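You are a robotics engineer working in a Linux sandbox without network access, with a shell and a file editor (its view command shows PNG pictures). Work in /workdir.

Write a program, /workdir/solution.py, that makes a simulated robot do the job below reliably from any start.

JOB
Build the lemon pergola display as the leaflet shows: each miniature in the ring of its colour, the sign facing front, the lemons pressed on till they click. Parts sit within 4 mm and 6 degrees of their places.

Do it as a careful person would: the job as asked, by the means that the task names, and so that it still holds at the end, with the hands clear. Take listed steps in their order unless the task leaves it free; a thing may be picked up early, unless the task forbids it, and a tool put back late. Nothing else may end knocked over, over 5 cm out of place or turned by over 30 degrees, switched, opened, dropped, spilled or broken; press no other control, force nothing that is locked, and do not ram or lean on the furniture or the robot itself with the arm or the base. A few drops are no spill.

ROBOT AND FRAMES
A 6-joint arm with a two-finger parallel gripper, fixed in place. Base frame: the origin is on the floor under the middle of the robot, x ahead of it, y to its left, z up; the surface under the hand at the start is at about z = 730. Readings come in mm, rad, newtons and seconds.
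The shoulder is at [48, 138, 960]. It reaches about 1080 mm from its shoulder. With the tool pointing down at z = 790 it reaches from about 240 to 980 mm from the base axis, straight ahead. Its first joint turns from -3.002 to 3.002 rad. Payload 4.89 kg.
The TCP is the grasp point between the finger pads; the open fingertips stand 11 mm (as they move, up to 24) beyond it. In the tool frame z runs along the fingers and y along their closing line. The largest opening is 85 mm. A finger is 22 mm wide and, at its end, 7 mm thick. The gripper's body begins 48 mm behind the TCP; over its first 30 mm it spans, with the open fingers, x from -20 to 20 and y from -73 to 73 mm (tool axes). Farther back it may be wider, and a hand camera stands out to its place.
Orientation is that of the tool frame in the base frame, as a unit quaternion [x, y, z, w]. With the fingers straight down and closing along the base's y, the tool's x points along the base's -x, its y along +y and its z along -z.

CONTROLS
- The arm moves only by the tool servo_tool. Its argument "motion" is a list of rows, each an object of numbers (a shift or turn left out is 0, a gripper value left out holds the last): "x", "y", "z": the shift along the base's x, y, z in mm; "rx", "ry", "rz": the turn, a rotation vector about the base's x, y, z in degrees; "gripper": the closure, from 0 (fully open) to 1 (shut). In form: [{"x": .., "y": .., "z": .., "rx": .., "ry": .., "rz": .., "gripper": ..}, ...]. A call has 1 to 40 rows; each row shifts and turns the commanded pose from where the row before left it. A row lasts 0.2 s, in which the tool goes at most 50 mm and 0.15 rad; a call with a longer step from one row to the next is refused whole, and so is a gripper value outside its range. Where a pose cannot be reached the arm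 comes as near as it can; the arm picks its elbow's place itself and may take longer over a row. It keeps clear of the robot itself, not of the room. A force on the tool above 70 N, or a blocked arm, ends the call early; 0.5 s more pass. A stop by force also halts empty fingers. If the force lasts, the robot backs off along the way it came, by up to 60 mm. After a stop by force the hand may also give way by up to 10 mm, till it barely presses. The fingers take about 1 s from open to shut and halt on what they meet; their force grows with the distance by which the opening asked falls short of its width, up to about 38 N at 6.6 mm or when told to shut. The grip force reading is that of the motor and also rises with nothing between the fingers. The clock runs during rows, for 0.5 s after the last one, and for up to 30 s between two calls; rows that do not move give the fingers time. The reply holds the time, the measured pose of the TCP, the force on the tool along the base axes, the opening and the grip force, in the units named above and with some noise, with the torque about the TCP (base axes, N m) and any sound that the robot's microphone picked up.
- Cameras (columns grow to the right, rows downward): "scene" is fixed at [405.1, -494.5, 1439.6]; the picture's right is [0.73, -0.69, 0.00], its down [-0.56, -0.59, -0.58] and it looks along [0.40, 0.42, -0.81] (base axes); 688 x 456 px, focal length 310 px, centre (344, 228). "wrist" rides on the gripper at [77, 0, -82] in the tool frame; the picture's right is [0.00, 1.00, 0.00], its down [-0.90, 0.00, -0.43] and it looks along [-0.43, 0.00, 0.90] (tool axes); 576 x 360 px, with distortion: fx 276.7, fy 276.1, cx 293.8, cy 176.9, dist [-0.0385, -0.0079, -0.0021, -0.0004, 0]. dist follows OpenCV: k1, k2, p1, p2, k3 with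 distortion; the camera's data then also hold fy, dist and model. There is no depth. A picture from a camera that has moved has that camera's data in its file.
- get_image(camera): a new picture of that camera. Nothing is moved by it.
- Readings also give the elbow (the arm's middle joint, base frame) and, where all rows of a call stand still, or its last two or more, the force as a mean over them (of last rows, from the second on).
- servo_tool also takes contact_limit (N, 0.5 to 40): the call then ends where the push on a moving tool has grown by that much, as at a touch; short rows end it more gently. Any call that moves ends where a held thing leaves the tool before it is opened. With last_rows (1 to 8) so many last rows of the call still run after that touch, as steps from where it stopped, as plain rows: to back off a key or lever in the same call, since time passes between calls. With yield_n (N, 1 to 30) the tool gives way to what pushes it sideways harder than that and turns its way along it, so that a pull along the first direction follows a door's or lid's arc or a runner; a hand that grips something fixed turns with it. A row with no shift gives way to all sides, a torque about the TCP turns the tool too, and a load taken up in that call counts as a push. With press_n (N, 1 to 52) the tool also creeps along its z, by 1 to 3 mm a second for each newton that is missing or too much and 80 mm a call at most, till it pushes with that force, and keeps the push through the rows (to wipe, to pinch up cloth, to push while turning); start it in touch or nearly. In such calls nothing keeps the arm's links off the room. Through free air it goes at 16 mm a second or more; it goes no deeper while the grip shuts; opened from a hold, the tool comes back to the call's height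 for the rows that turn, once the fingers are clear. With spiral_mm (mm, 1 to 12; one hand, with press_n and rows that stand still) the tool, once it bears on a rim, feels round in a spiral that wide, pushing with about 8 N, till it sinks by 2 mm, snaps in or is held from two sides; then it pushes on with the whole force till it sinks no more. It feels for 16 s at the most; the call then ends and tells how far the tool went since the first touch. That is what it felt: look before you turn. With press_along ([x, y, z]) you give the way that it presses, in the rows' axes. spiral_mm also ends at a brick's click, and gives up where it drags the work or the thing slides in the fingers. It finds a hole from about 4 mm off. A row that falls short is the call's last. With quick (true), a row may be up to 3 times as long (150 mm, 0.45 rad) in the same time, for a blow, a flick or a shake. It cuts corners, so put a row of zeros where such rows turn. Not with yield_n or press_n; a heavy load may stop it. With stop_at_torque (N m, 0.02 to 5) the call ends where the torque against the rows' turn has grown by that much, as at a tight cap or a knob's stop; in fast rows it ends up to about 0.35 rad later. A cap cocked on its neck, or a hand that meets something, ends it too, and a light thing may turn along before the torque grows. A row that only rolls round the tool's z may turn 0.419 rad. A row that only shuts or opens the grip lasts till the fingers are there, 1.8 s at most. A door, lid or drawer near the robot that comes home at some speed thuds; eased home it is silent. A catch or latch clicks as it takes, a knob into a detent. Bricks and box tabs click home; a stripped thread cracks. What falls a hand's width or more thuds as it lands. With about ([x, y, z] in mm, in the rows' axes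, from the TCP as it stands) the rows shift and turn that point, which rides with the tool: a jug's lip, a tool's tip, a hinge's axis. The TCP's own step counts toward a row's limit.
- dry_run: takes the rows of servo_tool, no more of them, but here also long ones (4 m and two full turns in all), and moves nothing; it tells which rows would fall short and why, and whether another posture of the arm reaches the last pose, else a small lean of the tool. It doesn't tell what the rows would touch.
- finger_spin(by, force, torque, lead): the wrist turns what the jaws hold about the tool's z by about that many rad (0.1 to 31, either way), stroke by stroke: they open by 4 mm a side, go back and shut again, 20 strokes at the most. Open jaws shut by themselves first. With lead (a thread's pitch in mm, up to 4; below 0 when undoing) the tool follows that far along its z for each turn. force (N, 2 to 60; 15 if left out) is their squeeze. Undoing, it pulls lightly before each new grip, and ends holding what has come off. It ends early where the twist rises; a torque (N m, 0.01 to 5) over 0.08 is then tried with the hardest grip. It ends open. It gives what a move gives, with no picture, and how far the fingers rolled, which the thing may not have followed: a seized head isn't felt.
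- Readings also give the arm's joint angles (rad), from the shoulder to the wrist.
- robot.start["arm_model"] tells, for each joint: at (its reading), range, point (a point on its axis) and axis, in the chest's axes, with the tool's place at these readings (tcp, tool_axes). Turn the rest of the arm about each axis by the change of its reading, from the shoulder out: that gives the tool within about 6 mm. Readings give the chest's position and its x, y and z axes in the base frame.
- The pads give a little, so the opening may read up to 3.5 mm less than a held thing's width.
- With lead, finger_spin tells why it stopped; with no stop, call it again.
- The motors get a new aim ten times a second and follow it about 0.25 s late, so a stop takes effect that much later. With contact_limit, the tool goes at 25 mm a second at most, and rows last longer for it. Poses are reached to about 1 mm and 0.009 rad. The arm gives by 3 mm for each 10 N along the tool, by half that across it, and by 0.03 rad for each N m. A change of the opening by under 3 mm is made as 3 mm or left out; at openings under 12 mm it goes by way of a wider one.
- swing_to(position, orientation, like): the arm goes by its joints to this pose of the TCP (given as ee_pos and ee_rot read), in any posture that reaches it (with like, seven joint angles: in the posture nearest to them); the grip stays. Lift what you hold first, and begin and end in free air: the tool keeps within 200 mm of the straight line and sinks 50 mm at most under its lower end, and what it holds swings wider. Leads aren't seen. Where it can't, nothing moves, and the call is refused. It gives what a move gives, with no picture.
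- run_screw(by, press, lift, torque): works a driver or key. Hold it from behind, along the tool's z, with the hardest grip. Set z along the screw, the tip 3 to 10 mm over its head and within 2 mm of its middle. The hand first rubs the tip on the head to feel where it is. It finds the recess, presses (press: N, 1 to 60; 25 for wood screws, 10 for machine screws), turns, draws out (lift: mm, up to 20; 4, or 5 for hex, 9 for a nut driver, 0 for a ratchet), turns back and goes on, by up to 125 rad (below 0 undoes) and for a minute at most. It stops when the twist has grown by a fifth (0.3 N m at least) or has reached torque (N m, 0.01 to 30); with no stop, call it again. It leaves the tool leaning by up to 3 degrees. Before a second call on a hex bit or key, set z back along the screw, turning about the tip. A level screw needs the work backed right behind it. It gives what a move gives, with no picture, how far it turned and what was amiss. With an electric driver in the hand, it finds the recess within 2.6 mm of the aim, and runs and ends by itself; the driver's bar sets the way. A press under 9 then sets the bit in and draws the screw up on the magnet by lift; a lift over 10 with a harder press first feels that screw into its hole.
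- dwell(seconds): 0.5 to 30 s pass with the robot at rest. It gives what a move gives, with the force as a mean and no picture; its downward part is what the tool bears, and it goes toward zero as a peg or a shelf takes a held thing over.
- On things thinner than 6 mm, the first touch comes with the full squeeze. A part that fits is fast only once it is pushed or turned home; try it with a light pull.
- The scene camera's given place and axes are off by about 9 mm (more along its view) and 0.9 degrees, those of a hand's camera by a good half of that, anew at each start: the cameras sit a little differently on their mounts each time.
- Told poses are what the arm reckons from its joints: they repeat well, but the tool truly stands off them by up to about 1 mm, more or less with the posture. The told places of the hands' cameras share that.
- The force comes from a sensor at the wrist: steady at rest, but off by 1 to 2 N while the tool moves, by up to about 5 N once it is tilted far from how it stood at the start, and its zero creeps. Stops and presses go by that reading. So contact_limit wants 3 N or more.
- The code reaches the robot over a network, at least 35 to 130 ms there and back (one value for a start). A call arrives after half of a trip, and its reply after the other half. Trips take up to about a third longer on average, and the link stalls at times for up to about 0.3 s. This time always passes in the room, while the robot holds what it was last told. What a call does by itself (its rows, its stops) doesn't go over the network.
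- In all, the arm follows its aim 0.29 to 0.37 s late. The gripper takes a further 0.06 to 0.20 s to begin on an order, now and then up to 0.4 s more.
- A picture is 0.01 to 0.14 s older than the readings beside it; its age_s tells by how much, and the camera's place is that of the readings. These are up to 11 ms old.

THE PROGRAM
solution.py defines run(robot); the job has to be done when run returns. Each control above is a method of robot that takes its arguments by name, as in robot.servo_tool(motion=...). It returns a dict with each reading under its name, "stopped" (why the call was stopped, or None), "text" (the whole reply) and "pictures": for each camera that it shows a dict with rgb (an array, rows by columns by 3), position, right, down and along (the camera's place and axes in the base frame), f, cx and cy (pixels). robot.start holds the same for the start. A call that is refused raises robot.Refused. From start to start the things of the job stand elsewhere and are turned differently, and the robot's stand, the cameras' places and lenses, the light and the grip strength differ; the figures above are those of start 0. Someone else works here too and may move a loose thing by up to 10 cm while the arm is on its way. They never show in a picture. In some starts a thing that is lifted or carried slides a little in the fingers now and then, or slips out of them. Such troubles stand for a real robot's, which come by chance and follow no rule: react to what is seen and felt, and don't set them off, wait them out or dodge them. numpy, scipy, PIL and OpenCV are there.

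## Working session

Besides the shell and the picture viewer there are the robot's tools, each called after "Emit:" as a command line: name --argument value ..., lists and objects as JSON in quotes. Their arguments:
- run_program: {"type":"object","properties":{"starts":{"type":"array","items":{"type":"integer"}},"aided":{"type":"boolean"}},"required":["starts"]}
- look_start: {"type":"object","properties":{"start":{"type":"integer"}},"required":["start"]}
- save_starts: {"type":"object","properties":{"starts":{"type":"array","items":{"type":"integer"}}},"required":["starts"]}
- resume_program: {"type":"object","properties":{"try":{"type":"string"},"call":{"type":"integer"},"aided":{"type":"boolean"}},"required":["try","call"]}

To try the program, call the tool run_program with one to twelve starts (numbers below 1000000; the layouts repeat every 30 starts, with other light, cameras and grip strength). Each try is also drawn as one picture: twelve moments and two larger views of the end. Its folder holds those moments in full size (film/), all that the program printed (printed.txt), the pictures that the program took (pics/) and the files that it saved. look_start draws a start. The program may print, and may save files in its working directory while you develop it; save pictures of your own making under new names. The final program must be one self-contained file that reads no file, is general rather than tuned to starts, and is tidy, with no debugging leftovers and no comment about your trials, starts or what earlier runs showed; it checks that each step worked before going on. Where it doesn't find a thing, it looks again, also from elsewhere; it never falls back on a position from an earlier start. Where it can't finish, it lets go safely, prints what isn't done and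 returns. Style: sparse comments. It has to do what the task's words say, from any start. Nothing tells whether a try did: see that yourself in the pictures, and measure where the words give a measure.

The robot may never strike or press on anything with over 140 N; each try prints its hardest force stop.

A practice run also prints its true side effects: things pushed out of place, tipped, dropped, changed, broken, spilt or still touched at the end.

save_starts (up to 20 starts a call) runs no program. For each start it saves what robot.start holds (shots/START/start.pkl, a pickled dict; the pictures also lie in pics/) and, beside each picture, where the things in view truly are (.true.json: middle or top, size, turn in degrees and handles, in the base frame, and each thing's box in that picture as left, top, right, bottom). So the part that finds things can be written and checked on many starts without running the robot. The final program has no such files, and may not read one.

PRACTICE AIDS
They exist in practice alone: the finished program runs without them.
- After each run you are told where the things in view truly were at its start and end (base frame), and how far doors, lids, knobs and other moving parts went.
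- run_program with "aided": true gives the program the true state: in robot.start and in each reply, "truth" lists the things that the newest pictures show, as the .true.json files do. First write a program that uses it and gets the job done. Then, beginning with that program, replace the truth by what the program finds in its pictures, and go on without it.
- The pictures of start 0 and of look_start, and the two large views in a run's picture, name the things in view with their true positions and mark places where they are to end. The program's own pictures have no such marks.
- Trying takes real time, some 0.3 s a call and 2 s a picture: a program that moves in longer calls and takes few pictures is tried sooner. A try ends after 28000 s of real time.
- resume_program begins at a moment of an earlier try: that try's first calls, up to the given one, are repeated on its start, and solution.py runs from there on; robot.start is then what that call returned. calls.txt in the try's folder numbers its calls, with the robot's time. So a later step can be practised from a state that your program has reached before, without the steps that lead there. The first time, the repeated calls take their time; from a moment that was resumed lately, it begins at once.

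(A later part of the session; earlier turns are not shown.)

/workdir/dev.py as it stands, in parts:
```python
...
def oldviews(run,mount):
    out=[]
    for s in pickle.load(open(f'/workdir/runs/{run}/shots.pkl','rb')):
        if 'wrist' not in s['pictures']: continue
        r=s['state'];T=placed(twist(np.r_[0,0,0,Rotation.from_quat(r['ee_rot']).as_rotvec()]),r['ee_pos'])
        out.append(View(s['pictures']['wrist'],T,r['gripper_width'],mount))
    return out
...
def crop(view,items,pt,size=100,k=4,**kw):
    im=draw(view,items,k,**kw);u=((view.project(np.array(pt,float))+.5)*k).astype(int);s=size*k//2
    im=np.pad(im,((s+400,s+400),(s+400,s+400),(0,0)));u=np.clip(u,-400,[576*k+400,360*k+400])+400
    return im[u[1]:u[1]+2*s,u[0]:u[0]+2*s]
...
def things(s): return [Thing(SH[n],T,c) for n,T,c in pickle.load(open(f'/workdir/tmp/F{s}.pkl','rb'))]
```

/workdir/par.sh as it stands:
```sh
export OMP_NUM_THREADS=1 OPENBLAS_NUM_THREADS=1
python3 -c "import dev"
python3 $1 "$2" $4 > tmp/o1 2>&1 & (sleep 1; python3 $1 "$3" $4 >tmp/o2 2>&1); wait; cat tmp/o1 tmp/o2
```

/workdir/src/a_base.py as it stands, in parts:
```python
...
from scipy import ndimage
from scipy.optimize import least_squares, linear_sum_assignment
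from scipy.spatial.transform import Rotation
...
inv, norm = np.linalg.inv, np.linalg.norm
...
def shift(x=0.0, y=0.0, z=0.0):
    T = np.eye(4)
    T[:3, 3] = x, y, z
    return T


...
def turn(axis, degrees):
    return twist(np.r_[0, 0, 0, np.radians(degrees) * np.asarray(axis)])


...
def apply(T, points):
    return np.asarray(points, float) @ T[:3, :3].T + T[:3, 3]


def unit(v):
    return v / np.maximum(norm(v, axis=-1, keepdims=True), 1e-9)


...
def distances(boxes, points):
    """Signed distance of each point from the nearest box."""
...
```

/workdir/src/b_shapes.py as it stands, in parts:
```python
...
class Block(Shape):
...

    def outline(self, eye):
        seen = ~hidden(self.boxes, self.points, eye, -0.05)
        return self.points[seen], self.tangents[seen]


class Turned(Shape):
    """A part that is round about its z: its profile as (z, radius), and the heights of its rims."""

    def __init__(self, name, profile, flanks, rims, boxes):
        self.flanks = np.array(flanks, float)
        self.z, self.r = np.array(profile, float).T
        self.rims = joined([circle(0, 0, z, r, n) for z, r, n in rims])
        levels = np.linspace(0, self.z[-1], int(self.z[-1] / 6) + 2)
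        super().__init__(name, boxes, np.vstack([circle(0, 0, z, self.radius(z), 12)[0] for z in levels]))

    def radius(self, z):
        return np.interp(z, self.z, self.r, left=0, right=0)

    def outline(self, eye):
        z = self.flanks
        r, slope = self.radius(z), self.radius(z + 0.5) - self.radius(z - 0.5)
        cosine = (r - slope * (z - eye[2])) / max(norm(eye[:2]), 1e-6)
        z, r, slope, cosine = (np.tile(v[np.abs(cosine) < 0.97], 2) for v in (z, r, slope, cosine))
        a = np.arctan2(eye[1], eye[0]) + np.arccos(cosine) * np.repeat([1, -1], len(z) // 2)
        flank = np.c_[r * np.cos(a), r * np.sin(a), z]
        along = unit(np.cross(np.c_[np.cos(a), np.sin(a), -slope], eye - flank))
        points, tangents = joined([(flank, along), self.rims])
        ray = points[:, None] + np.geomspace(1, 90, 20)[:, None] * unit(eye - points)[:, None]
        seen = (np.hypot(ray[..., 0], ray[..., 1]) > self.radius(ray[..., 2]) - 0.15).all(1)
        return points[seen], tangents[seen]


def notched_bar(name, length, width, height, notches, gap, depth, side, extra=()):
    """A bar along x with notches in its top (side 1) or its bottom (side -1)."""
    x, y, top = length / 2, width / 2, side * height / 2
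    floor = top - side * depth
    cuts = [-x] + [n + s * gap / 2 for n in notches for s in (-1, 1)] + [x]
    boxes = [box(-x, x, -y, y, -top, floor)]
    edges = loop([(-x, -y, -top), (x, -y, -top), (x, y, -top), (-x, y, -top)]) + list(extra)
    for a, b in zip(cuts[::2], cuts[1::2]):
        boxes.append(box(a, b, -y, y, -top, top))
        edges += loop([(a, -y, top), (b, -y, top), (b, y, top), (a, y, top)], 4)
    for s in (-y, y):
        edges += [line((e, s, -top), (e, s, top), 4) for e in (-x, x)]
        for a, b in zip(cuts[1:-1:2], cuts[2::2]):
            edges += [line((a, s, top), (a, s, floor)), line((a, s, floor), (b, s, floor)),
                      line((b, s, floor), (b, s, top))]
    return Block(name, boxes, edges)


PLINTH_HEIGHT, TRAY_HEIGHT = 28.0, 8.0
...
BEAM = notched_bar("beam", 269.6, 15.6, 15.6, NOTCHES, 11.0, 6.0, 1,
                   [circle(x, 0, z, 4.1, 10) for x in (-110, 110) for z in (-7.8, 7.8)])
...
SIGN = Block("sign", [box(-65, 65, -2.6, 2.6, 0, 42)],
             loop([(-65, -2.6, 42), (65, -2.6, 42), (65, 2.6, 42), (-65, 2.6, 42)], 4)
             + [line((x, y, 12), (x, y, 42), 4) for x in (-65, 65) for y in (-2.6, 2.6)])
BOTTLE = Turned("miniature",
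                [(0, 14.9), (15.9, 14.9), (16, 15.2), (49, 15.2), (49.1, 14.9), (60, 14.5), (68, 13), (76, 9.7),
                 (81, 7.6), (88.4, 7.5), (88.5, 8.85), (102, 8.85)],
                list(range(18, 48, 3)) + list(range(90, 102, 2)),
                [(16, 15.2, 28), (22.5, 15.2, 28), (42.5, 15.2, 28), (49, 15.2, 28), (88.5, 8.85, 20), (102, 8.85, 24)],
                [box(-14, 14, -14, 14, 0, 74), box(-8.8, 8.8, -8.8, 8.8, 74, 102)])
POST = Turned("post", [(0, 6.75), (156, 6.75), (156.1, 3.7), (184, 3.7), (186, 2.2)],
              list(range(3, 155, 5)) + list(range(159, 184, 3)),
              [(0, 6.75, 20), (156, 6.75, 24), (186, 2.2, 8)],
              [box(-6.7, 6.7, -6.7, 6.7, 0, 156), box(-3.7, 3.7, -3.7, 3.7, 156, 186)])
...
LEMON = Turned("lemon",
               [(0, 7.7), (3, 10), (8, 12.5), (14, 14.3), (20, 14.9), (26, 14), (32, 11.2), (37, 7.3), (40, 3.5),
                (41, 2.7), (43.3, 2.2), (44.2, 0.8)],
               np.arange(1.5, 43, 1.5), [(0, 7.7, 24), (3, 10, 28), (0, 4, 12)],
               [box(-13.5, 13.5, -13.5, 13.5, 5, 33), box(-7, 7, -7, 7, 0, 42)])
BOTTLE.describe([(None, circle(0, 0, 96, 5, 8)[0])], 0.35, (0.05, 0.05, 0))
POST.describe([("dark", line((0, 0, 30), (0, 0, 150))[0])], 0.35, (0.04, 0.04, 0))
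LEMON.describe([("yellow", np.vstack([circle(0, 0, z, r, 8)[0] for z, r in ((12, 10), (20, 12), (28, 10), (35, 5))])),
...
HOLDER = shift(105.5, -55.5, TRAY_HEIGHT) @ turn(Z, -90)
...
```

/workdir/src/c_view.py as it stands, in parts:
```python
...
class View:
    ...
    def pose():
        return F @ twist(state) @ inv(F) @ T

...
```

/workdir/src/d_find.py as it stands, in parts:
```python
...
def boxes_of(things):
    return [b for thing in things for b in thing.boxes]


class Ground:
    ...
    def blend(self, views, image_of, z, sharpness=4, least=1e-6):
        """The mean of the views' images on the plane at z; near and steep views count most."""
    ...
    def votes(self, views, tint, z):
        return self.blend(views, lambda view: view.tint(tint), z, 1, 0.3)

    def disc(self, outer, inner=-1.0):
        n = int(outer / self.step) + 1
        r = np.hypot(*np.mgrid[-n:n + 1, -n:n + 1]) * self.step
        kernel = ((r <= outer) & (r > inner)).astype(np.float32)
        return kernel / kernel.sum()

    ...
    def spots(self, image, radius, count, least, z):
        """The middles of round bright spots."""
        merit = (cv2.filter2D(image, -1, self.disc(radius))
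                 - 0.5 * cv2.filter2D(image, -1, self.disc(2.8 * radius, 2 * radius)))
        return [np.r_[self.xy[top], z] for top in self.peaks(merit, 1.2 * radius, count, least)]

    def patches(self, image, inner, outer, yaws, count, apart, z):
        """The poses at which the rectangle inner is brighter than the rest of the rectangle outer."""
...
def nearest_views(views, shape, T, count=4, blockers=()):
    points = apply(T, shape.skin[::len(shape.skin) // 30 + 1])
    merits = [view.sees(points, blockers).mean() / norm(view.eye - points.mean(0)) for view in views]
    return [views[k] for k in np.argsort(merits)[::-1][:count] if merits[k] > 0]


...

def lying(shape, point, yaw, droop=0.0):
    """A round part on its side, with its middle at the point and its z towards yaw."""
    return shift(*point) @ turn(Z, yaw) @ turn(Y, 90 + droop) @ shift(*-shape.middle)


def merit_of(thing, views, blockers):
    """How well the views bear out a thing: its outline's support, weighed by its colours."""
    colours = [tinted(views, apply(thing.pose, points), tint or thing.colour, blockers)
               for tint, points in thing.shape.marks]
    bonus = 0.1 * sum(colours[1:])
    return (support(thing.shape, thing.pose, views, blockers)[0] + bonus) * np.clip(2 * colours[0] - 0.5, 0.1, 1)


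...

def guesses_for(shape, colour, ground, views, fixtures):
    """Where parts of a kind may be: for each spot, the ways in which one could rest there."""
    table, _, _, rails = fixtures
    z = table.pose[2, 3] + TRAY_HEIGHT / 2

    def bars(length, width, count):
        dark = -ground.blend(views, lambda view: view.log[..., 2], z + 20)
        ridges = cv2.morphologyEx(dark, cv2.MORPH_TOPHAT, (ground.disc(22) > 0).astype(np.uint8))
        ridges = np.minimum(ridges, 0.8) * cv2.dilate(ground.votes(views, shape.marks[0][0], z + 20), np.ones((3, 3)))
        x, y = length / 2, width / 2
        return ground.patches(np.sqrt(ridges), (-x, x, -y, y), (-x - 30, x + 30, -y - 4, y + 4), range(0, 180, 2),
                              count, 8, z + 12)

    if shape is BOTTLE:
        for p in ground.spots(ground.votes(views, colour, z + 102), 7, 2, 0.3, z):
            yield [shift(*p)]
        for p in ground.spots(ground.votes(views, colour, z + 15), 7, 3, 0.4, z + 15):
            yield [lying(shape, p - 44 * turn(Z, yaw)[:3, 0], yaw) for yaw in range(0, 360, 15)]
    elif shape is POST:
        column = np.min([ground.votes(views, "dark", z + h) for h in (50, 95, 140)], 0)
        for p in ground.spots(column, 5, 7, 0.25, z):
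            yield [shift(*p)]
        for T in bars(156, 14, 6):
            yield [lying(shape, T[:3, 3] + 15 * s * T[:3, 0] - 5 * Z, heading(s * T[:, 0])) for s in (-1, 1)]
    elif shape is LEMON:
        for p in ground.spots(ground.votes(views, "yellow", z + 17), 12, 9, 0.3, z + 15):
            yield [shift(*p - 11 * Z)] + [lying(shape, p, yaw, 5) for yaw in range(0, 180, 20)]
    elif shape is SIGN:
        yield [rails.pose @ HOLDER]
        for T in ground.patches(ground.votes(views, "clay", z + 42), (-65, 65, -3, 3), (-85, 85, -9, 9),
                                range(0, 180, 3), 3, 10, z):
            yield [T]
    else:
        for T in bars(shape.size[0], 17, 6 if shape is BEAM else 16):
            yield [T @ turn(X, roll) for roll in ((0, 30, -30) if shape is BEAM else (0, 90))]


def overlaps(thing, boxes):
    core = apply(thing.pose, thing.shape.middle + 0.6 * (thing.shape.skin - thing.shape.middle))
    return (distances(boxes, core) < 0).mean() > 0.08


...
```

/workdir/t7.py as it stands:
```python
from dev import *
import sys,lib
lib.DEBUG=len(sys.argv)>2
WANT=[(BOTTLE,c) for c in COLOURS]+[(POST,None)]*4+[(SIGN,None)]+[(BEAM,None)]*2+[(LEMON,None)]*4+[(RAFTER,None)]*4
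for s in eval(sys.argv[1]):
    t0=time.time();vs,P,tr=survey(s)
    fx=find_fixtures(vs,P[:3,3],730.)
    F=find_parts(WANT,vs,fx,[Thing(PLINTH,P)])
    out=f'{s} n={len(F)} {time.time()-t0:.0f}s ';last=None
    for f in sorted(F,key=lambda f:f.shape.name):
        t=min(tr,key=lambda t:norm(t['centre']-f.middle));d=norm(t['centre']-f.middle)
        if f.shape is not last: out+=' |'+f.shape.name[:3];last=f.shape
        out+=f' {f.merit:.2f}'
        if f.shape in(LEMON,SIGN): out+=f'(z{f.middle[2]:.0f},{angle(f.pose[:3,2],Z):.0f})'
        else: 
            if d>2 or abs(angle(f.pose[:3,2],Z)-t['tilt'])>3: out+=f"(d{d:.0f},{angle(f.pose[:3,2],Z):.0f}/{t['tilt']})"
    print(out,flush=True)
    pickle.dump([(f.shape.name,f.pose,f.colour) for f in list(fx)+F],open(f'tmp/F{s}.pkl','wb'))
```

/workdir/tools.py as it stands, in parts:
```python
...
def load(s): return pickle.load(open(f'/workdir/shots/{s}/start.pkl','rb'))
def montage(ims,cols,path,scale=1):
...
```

View /workdir/tmp/a.png

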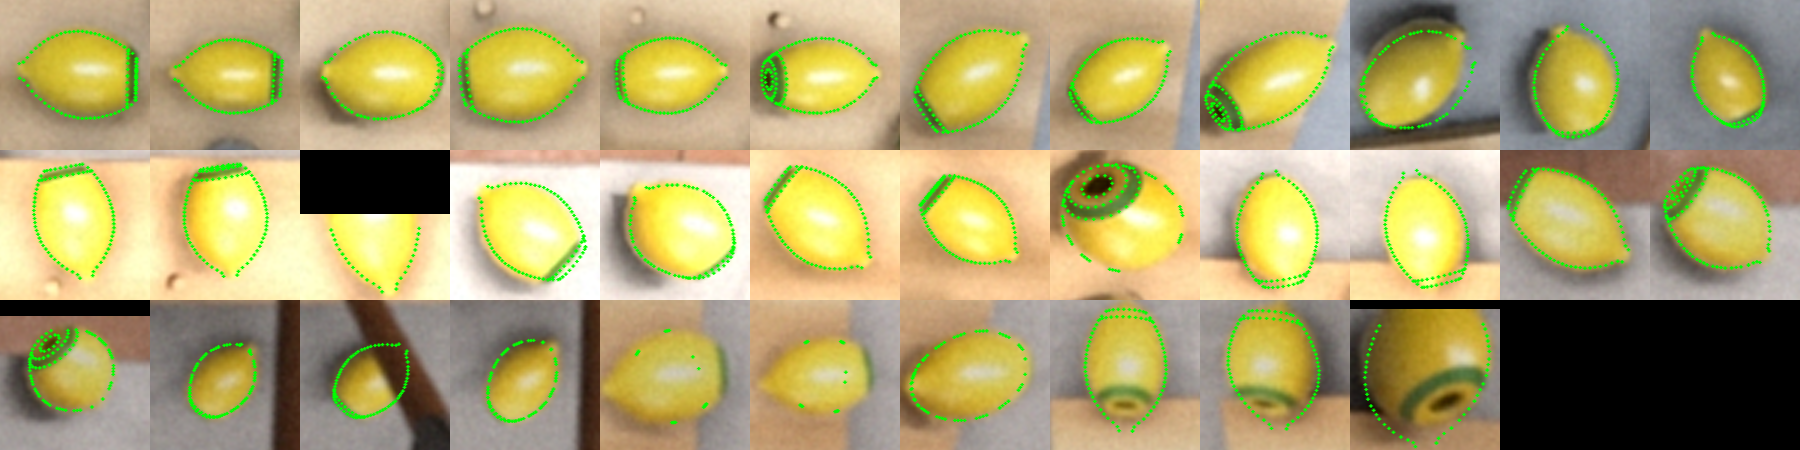

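```bash
cd /workdir; python3 - <<'E'
s=open('/workdir/src/b_shapes.py').read()
a=s.index("    def outline(self, eye):\n        z = self.flanks");b=s.index("        along = unit(np.cross(np.c_[np.cos(a)")
s=s[:a]+'''    def outline(self, eye):
        z = self.flanks
        r, slope = self.radius(z), self.radius(z + 0.5) - self.radius(z - 0.5)
        cosine = (r - slope * (z - eye[2])) / max(norm(eye[:2]), 0.1)
        z, r, slope, cosine = (v[np.abs(cosine) < 1] for v in (z, r, slope, cosine))
        spaced = np.diff(np.floor((z + np.abs(np.diff(r * cosine, prepend=0)).cumsum()) / self.pitch), prepend=-1) > 0
        z, r, slope, cosine = (np.tile(v[spaced], 2) for v in (z, r, slope, cosine))
        a = np.arctan2(eye[1], eye[0]) + np.arccos(cosine) * np.repeat([1, -1], len(z) // 2)
        flank = np.c_[r * np.cos(a), r * np.sin(a), z]
'''+s[b:]
s=s.replace('''    """A part that is round about its z: its profile as (z, radius), and the heights of its rims."""

    def __init__(self, name, profile, flanks, rims, boxes):
        self.flanks = np.array(flanks, float)
''','''    """A shape that is round about its z: its profile as (z, radius), the stretches of it
    that have a clear outline, the spacing of points on that, and its rims."""

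    def __init__(self, name, profile, flanks, pitch, rims, boxes):
        self.flanks, self.pitch = np.concatenate([np.arange(a, b, pitch / 12) for a, b in flanks]), pitch
''')
s=s.replace("list(range(18, 48, 3)) + list(range(90, 102, 2)),","[(18, 48), (90, 101)], 2.5,").replace("list(range(3, 155, 5)) + list(range(159, 184, 3)),","[(3, 154), (159, 183)], 4.0,").replace("np.arange(1.5, 43, 1.5), ","[(1, 43)], 2.0, ")
s=s.replace('''               [(0, 7.7), (3, 10), (8, 12.5), (14, 14.3), (20, 14.9), (26, 14), (32, 11.2), (37, 7.3), (40, 3.5),
                (41, 2.7), (43.3, 2.2), (44.2, 0.8)],''','''               curve([(0, 7.7), (3, 10), (8, 12.5), (14, 14.3), (20, 14.9), (26, 14), (32, 11.2), (37, 7.3), (40, 3.5),
                      (41, 2.7), (43.3, 2.2), (44.2, 0.8)]),''')
s=s.replace('''def notched_bar(''','''def curve(profile):
    z, r = np.array(profile, float).T
    fine = np.linspace(z[0], z[-1], 90)
    return np.c_[fine, PchipInterpolator(z, r)(fine)]


def notched_bar(''')
s=s.replace("0.35, (0.04, 0.04, 0))","0.4, (0.06, 0.06, 0))")
open('/workdir/src/b_shapes.py','w').write(s)
s=open('/workdir/src/a_base.py').read().replace("from scipy.optimize","from scipy.interpolate import PchipInterpolator\nfrom scipy.optimize");open('/workdir/src/a_base.py','w').write(s)
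s=open('/workdir/src/d_find.py').read()
a=s.index("def lying(");b=s.index("def merit_of")
s=s[:a]+'''def resting(shape, place, R, boxes):
    """The pose of a shape turned by R with its middle over place, let down onto the boxes along place's x."""
    points = apply(R, shape.skin - shape.middle)
    along = np.linspace(-0.9, 0.9, 41) * points[:, 0].max() * (0.3 if shape is LEMON else 1)
    levels = np.arange(-1, 45, 2.0)
    probes = apply(place, [(x, 0, z) for x in along for z in levels])
    heights = ((distances(boxes, probes) < 0).reshape(len(along), -1) * (levels + 1)).max(1)
    slopes = np.linspace(-0.2, 0.2, 41) * (shape is not LEMON)
    centres = (heights - slopes[:, None] * along).max(1)
    k = (centres + np.abs(slopes)).argmin()
    return place @ shift(z=centres[k] - points[:, 2].min()) @ turn(Y, -np.degrees(slopes[k])) @ R @ shift(*-shape.middle)


'''+s[b:]
a=s.index("def guesses_for");b=s.index("def overlaps")
s=s[:a]+'''def guesses_for(shape, colour, ground, views, fixtures):
    """Where parts of a kind may be: for each spot, the ways in which one could rest there."""
    z, boxes = fixtures[0].pose[2, 3], boxes_of(fixtures[2:])
    upright, prone = np.eye(4), turn(Y, 90)

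    def bars(length, width, count):
        ridges = []
        for height in (12, 28):
            dark = -ground.blend(views, lambda view: view.log[..., 2], z + height)
            ridge = cv2.morphologyEx(dark, cv2.MORPH_TOPHAT, (ground.disc(22) > 0).astype(np.uint8))
            ridges.append(np.minimum(ridge, 0.8) * ground.votes(views, shape.marks[0][0], z + height))
        x, y = length / 2, width / 2
        return ground.patches(np.sqrt(np.mean(ridges, 0)), (-x, x, -y, y), (-x - 30, x + 30, -y - 4, y + 4),
                              range(0, 180, 2), count, 8, z)

    if shape is BOTTLE:
        for T in ground.spots(ground.votes(views, colour, z + 106), 7, 2, 0.3, z):
            yield [resting(shape, T, upright, boxes)]
        for T in ground.spots(ground.votes(views, colour, z + 19), 7, 3, 0.4, z):
            yield [resting(shape, T @ turn(Z, yaw) @ shift(x=-44), prone, boxes) for yaw in range(0, 360, 15)]
    elif shape is POST:
        column = np.min([ground.votes(views, "dark", z + h) for h in (55, 100, 145)], 0)
        for T in ground.spots(column, 5, 7, 0.2, z):
            yield [T @ shift(z=TRAY_HEIGHT)]
        for T in bars(156, 14, 6):
            yield [resting(shape, T @ turn(Z, yaw) @ shift(x=15), prone, boxes) for yaw in (0, 180)]
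    elif shape is LEMON:
        for T in ground.spots(ground.votes(views, "yellow", z + 21), 12, 9, 0.3, z):
            yield [T @ shift(z=TRAY_HEIGHT)] + [resting(shape, T @ turn(Z, a), prone, boxes) for a in range(0, 360, 30)]
    elif shape is SIGN:
        yield [fixtures[3].pose @ HOLDER]
        for T in ground.patches(ground.votes(views, "clay", z + 46), (-65, 65, -3, 3), (-85, 85, -9, 9),
                                range(0, 180, 3), 3, 10, z):
            yield [resting(shape, T, upright, boxes)]
    else:
        for T in bars(shape.size[0], 17, 6 if shape is BEAM else 16):
            yield [resting(shape, T, turn(X, roll), boxes) for roll in ((0, 30, -30) if shape is BEAM else (0, 90))]


'''+s[b:]
s=s.replace('''"""The middles of round bright spots."""''','''"""The places of round bright spots."""''').replace("[np.r_[self.xy[top], z] for top","[shift(*self.xy[top], z) for top")
open('/workdir/src/d_find.py','w').write(s)
E
bash par.sh t7.py "range(5)" "range(5,10)"; python3 - <<'E'
from dev import *
M=np.load('tmp/M0.npy');a=oldviews('005_start0',M)
F=things(0);T=F[3].pose@HOLDER
ims=[]
for v in nearest_views(a,SIGN,T,6):
    ims.append(crop(v,[(SIGN,T)],apply(T,SIGN.middle),200,3))
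montage(ims,3,'tmp/a.png')
E
```

```text
0 n=20 28s  |bea 0.74 0.69 |lem 0.60(z754,83) 0.53(z746,95) 0.52(z754,86) 0.48(z754,78) |min 0.59 0.56 0.56(d3,2/0) 0.54 0.50 |pos 0.71 0.68 0.67 0.67 |raf 0.71 0.65(d4,2/0) 0.62 0.59 |sig 0.61(z761,3)
1 n=20 31s  |bea 0.77 0.74 |lem 0.63(z753,80) 0.58(z744,102) 0.56(z748,89) 0.45(z749,72) |min 0.60 0.56 0.50 0.49 0.45 |pos 0.71 0.69 0.69 0.68 |raf 0.67 0.66 0.62 0.59 |sig 0.51(z753,5)
2 n=20 26s  |bea 0.77 0.77 |lem 0.65(z754,82) 0.62(z746,99) 0.60(z753,81) 0.49(z760,7) |min 0.66 0.61 0.56 0.56 0.49 |pos 0.76 0.71 0.70 0.70 |raf 0.72 0.68 0.67 0.67 |sig 0.49(z755,1)
3 n=20 25s  |bea 0.78 0.73 |lem 0.66(z744,98) 0.65(z754,81) 0.61(z753,87) 0.58(z753,82) |min 0.65 0.63 0.59 0.59 0.55 |pos 0.73 0.72 0.71 0.71 |raf 0.79 0.72 0.72 0.72 |sig 0.45(z757,7)
4 n=20 30s  |bea 0.76 0.47(d2,98/32) |lem 0.58(z753,84) 0.58(z753,87) 0.56(z753,87) 0.47(z745,78) |min 0.63 0.57 0.56 0.56 0.51 |pos 0.73 0.73 0.72 0.70 |raf 0.72 0.68 0.65 0.60 |sig 0.52(z761,0)
5 n=20 25s  |bea 0.78 0.77 |lem 0.65(z754,83) 0.57(z745,90) 0.54(z753,85) 0.44(z745,90) |min 0.64 0.59 0.58 0.57 0.48 |pos 0.73 0.67 0.66 0.45 |raf 0.74 0.73 0.65 0.63 |sig 0.58(z755,0)
6 n=20 26s  |bea 0.75 0.74 |lem 0.65(z753,82) 0.57(z753,83) 0.46(z746,97) 0.41(z760,3) |min 0.66 0.62 0.61 0.58 0.52 |pos 0.74 0.72 0.71 0.70 |raf 0.77 0.70 0.70 0.67 |sig 0.61(z754,2)
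7 n=18 21s  |bea 0.83 0.76 |lem 0.71(z755,81) 0.55(z745,106) 0.52(z753,87) 0.49(z744,94) |min 0.68 0.65 0.64 0.63 0.55 |pos 0.72 0.71 0.70 0.67 |raf 0.78 0.76 0.75
8 n=19 20s  |bea 0.84 0.74 |lem 0.70(z752,84) 0.70(z752,86) 0.61(z753,87) 0.48(z750,77) |min 0.72 0.71 0.67 0.64 0.60 |pos 0.77 0.76 0.76 0.75 |raf 0.78 0.77 0.68 0.67
9 n=20 26s  |bea 0.79 0.76 |lem 0.61(z752,84) 0.60(z754,81) 0.57(z745,100) 0.55(z754,99) |min 0.64 0.63 0.59 0.56 0.53 |pos 0.74 0.71 0.71 0.69 |raf 0.73 0.72 0.71 0.64 |sig 0.45(z752,5)
```

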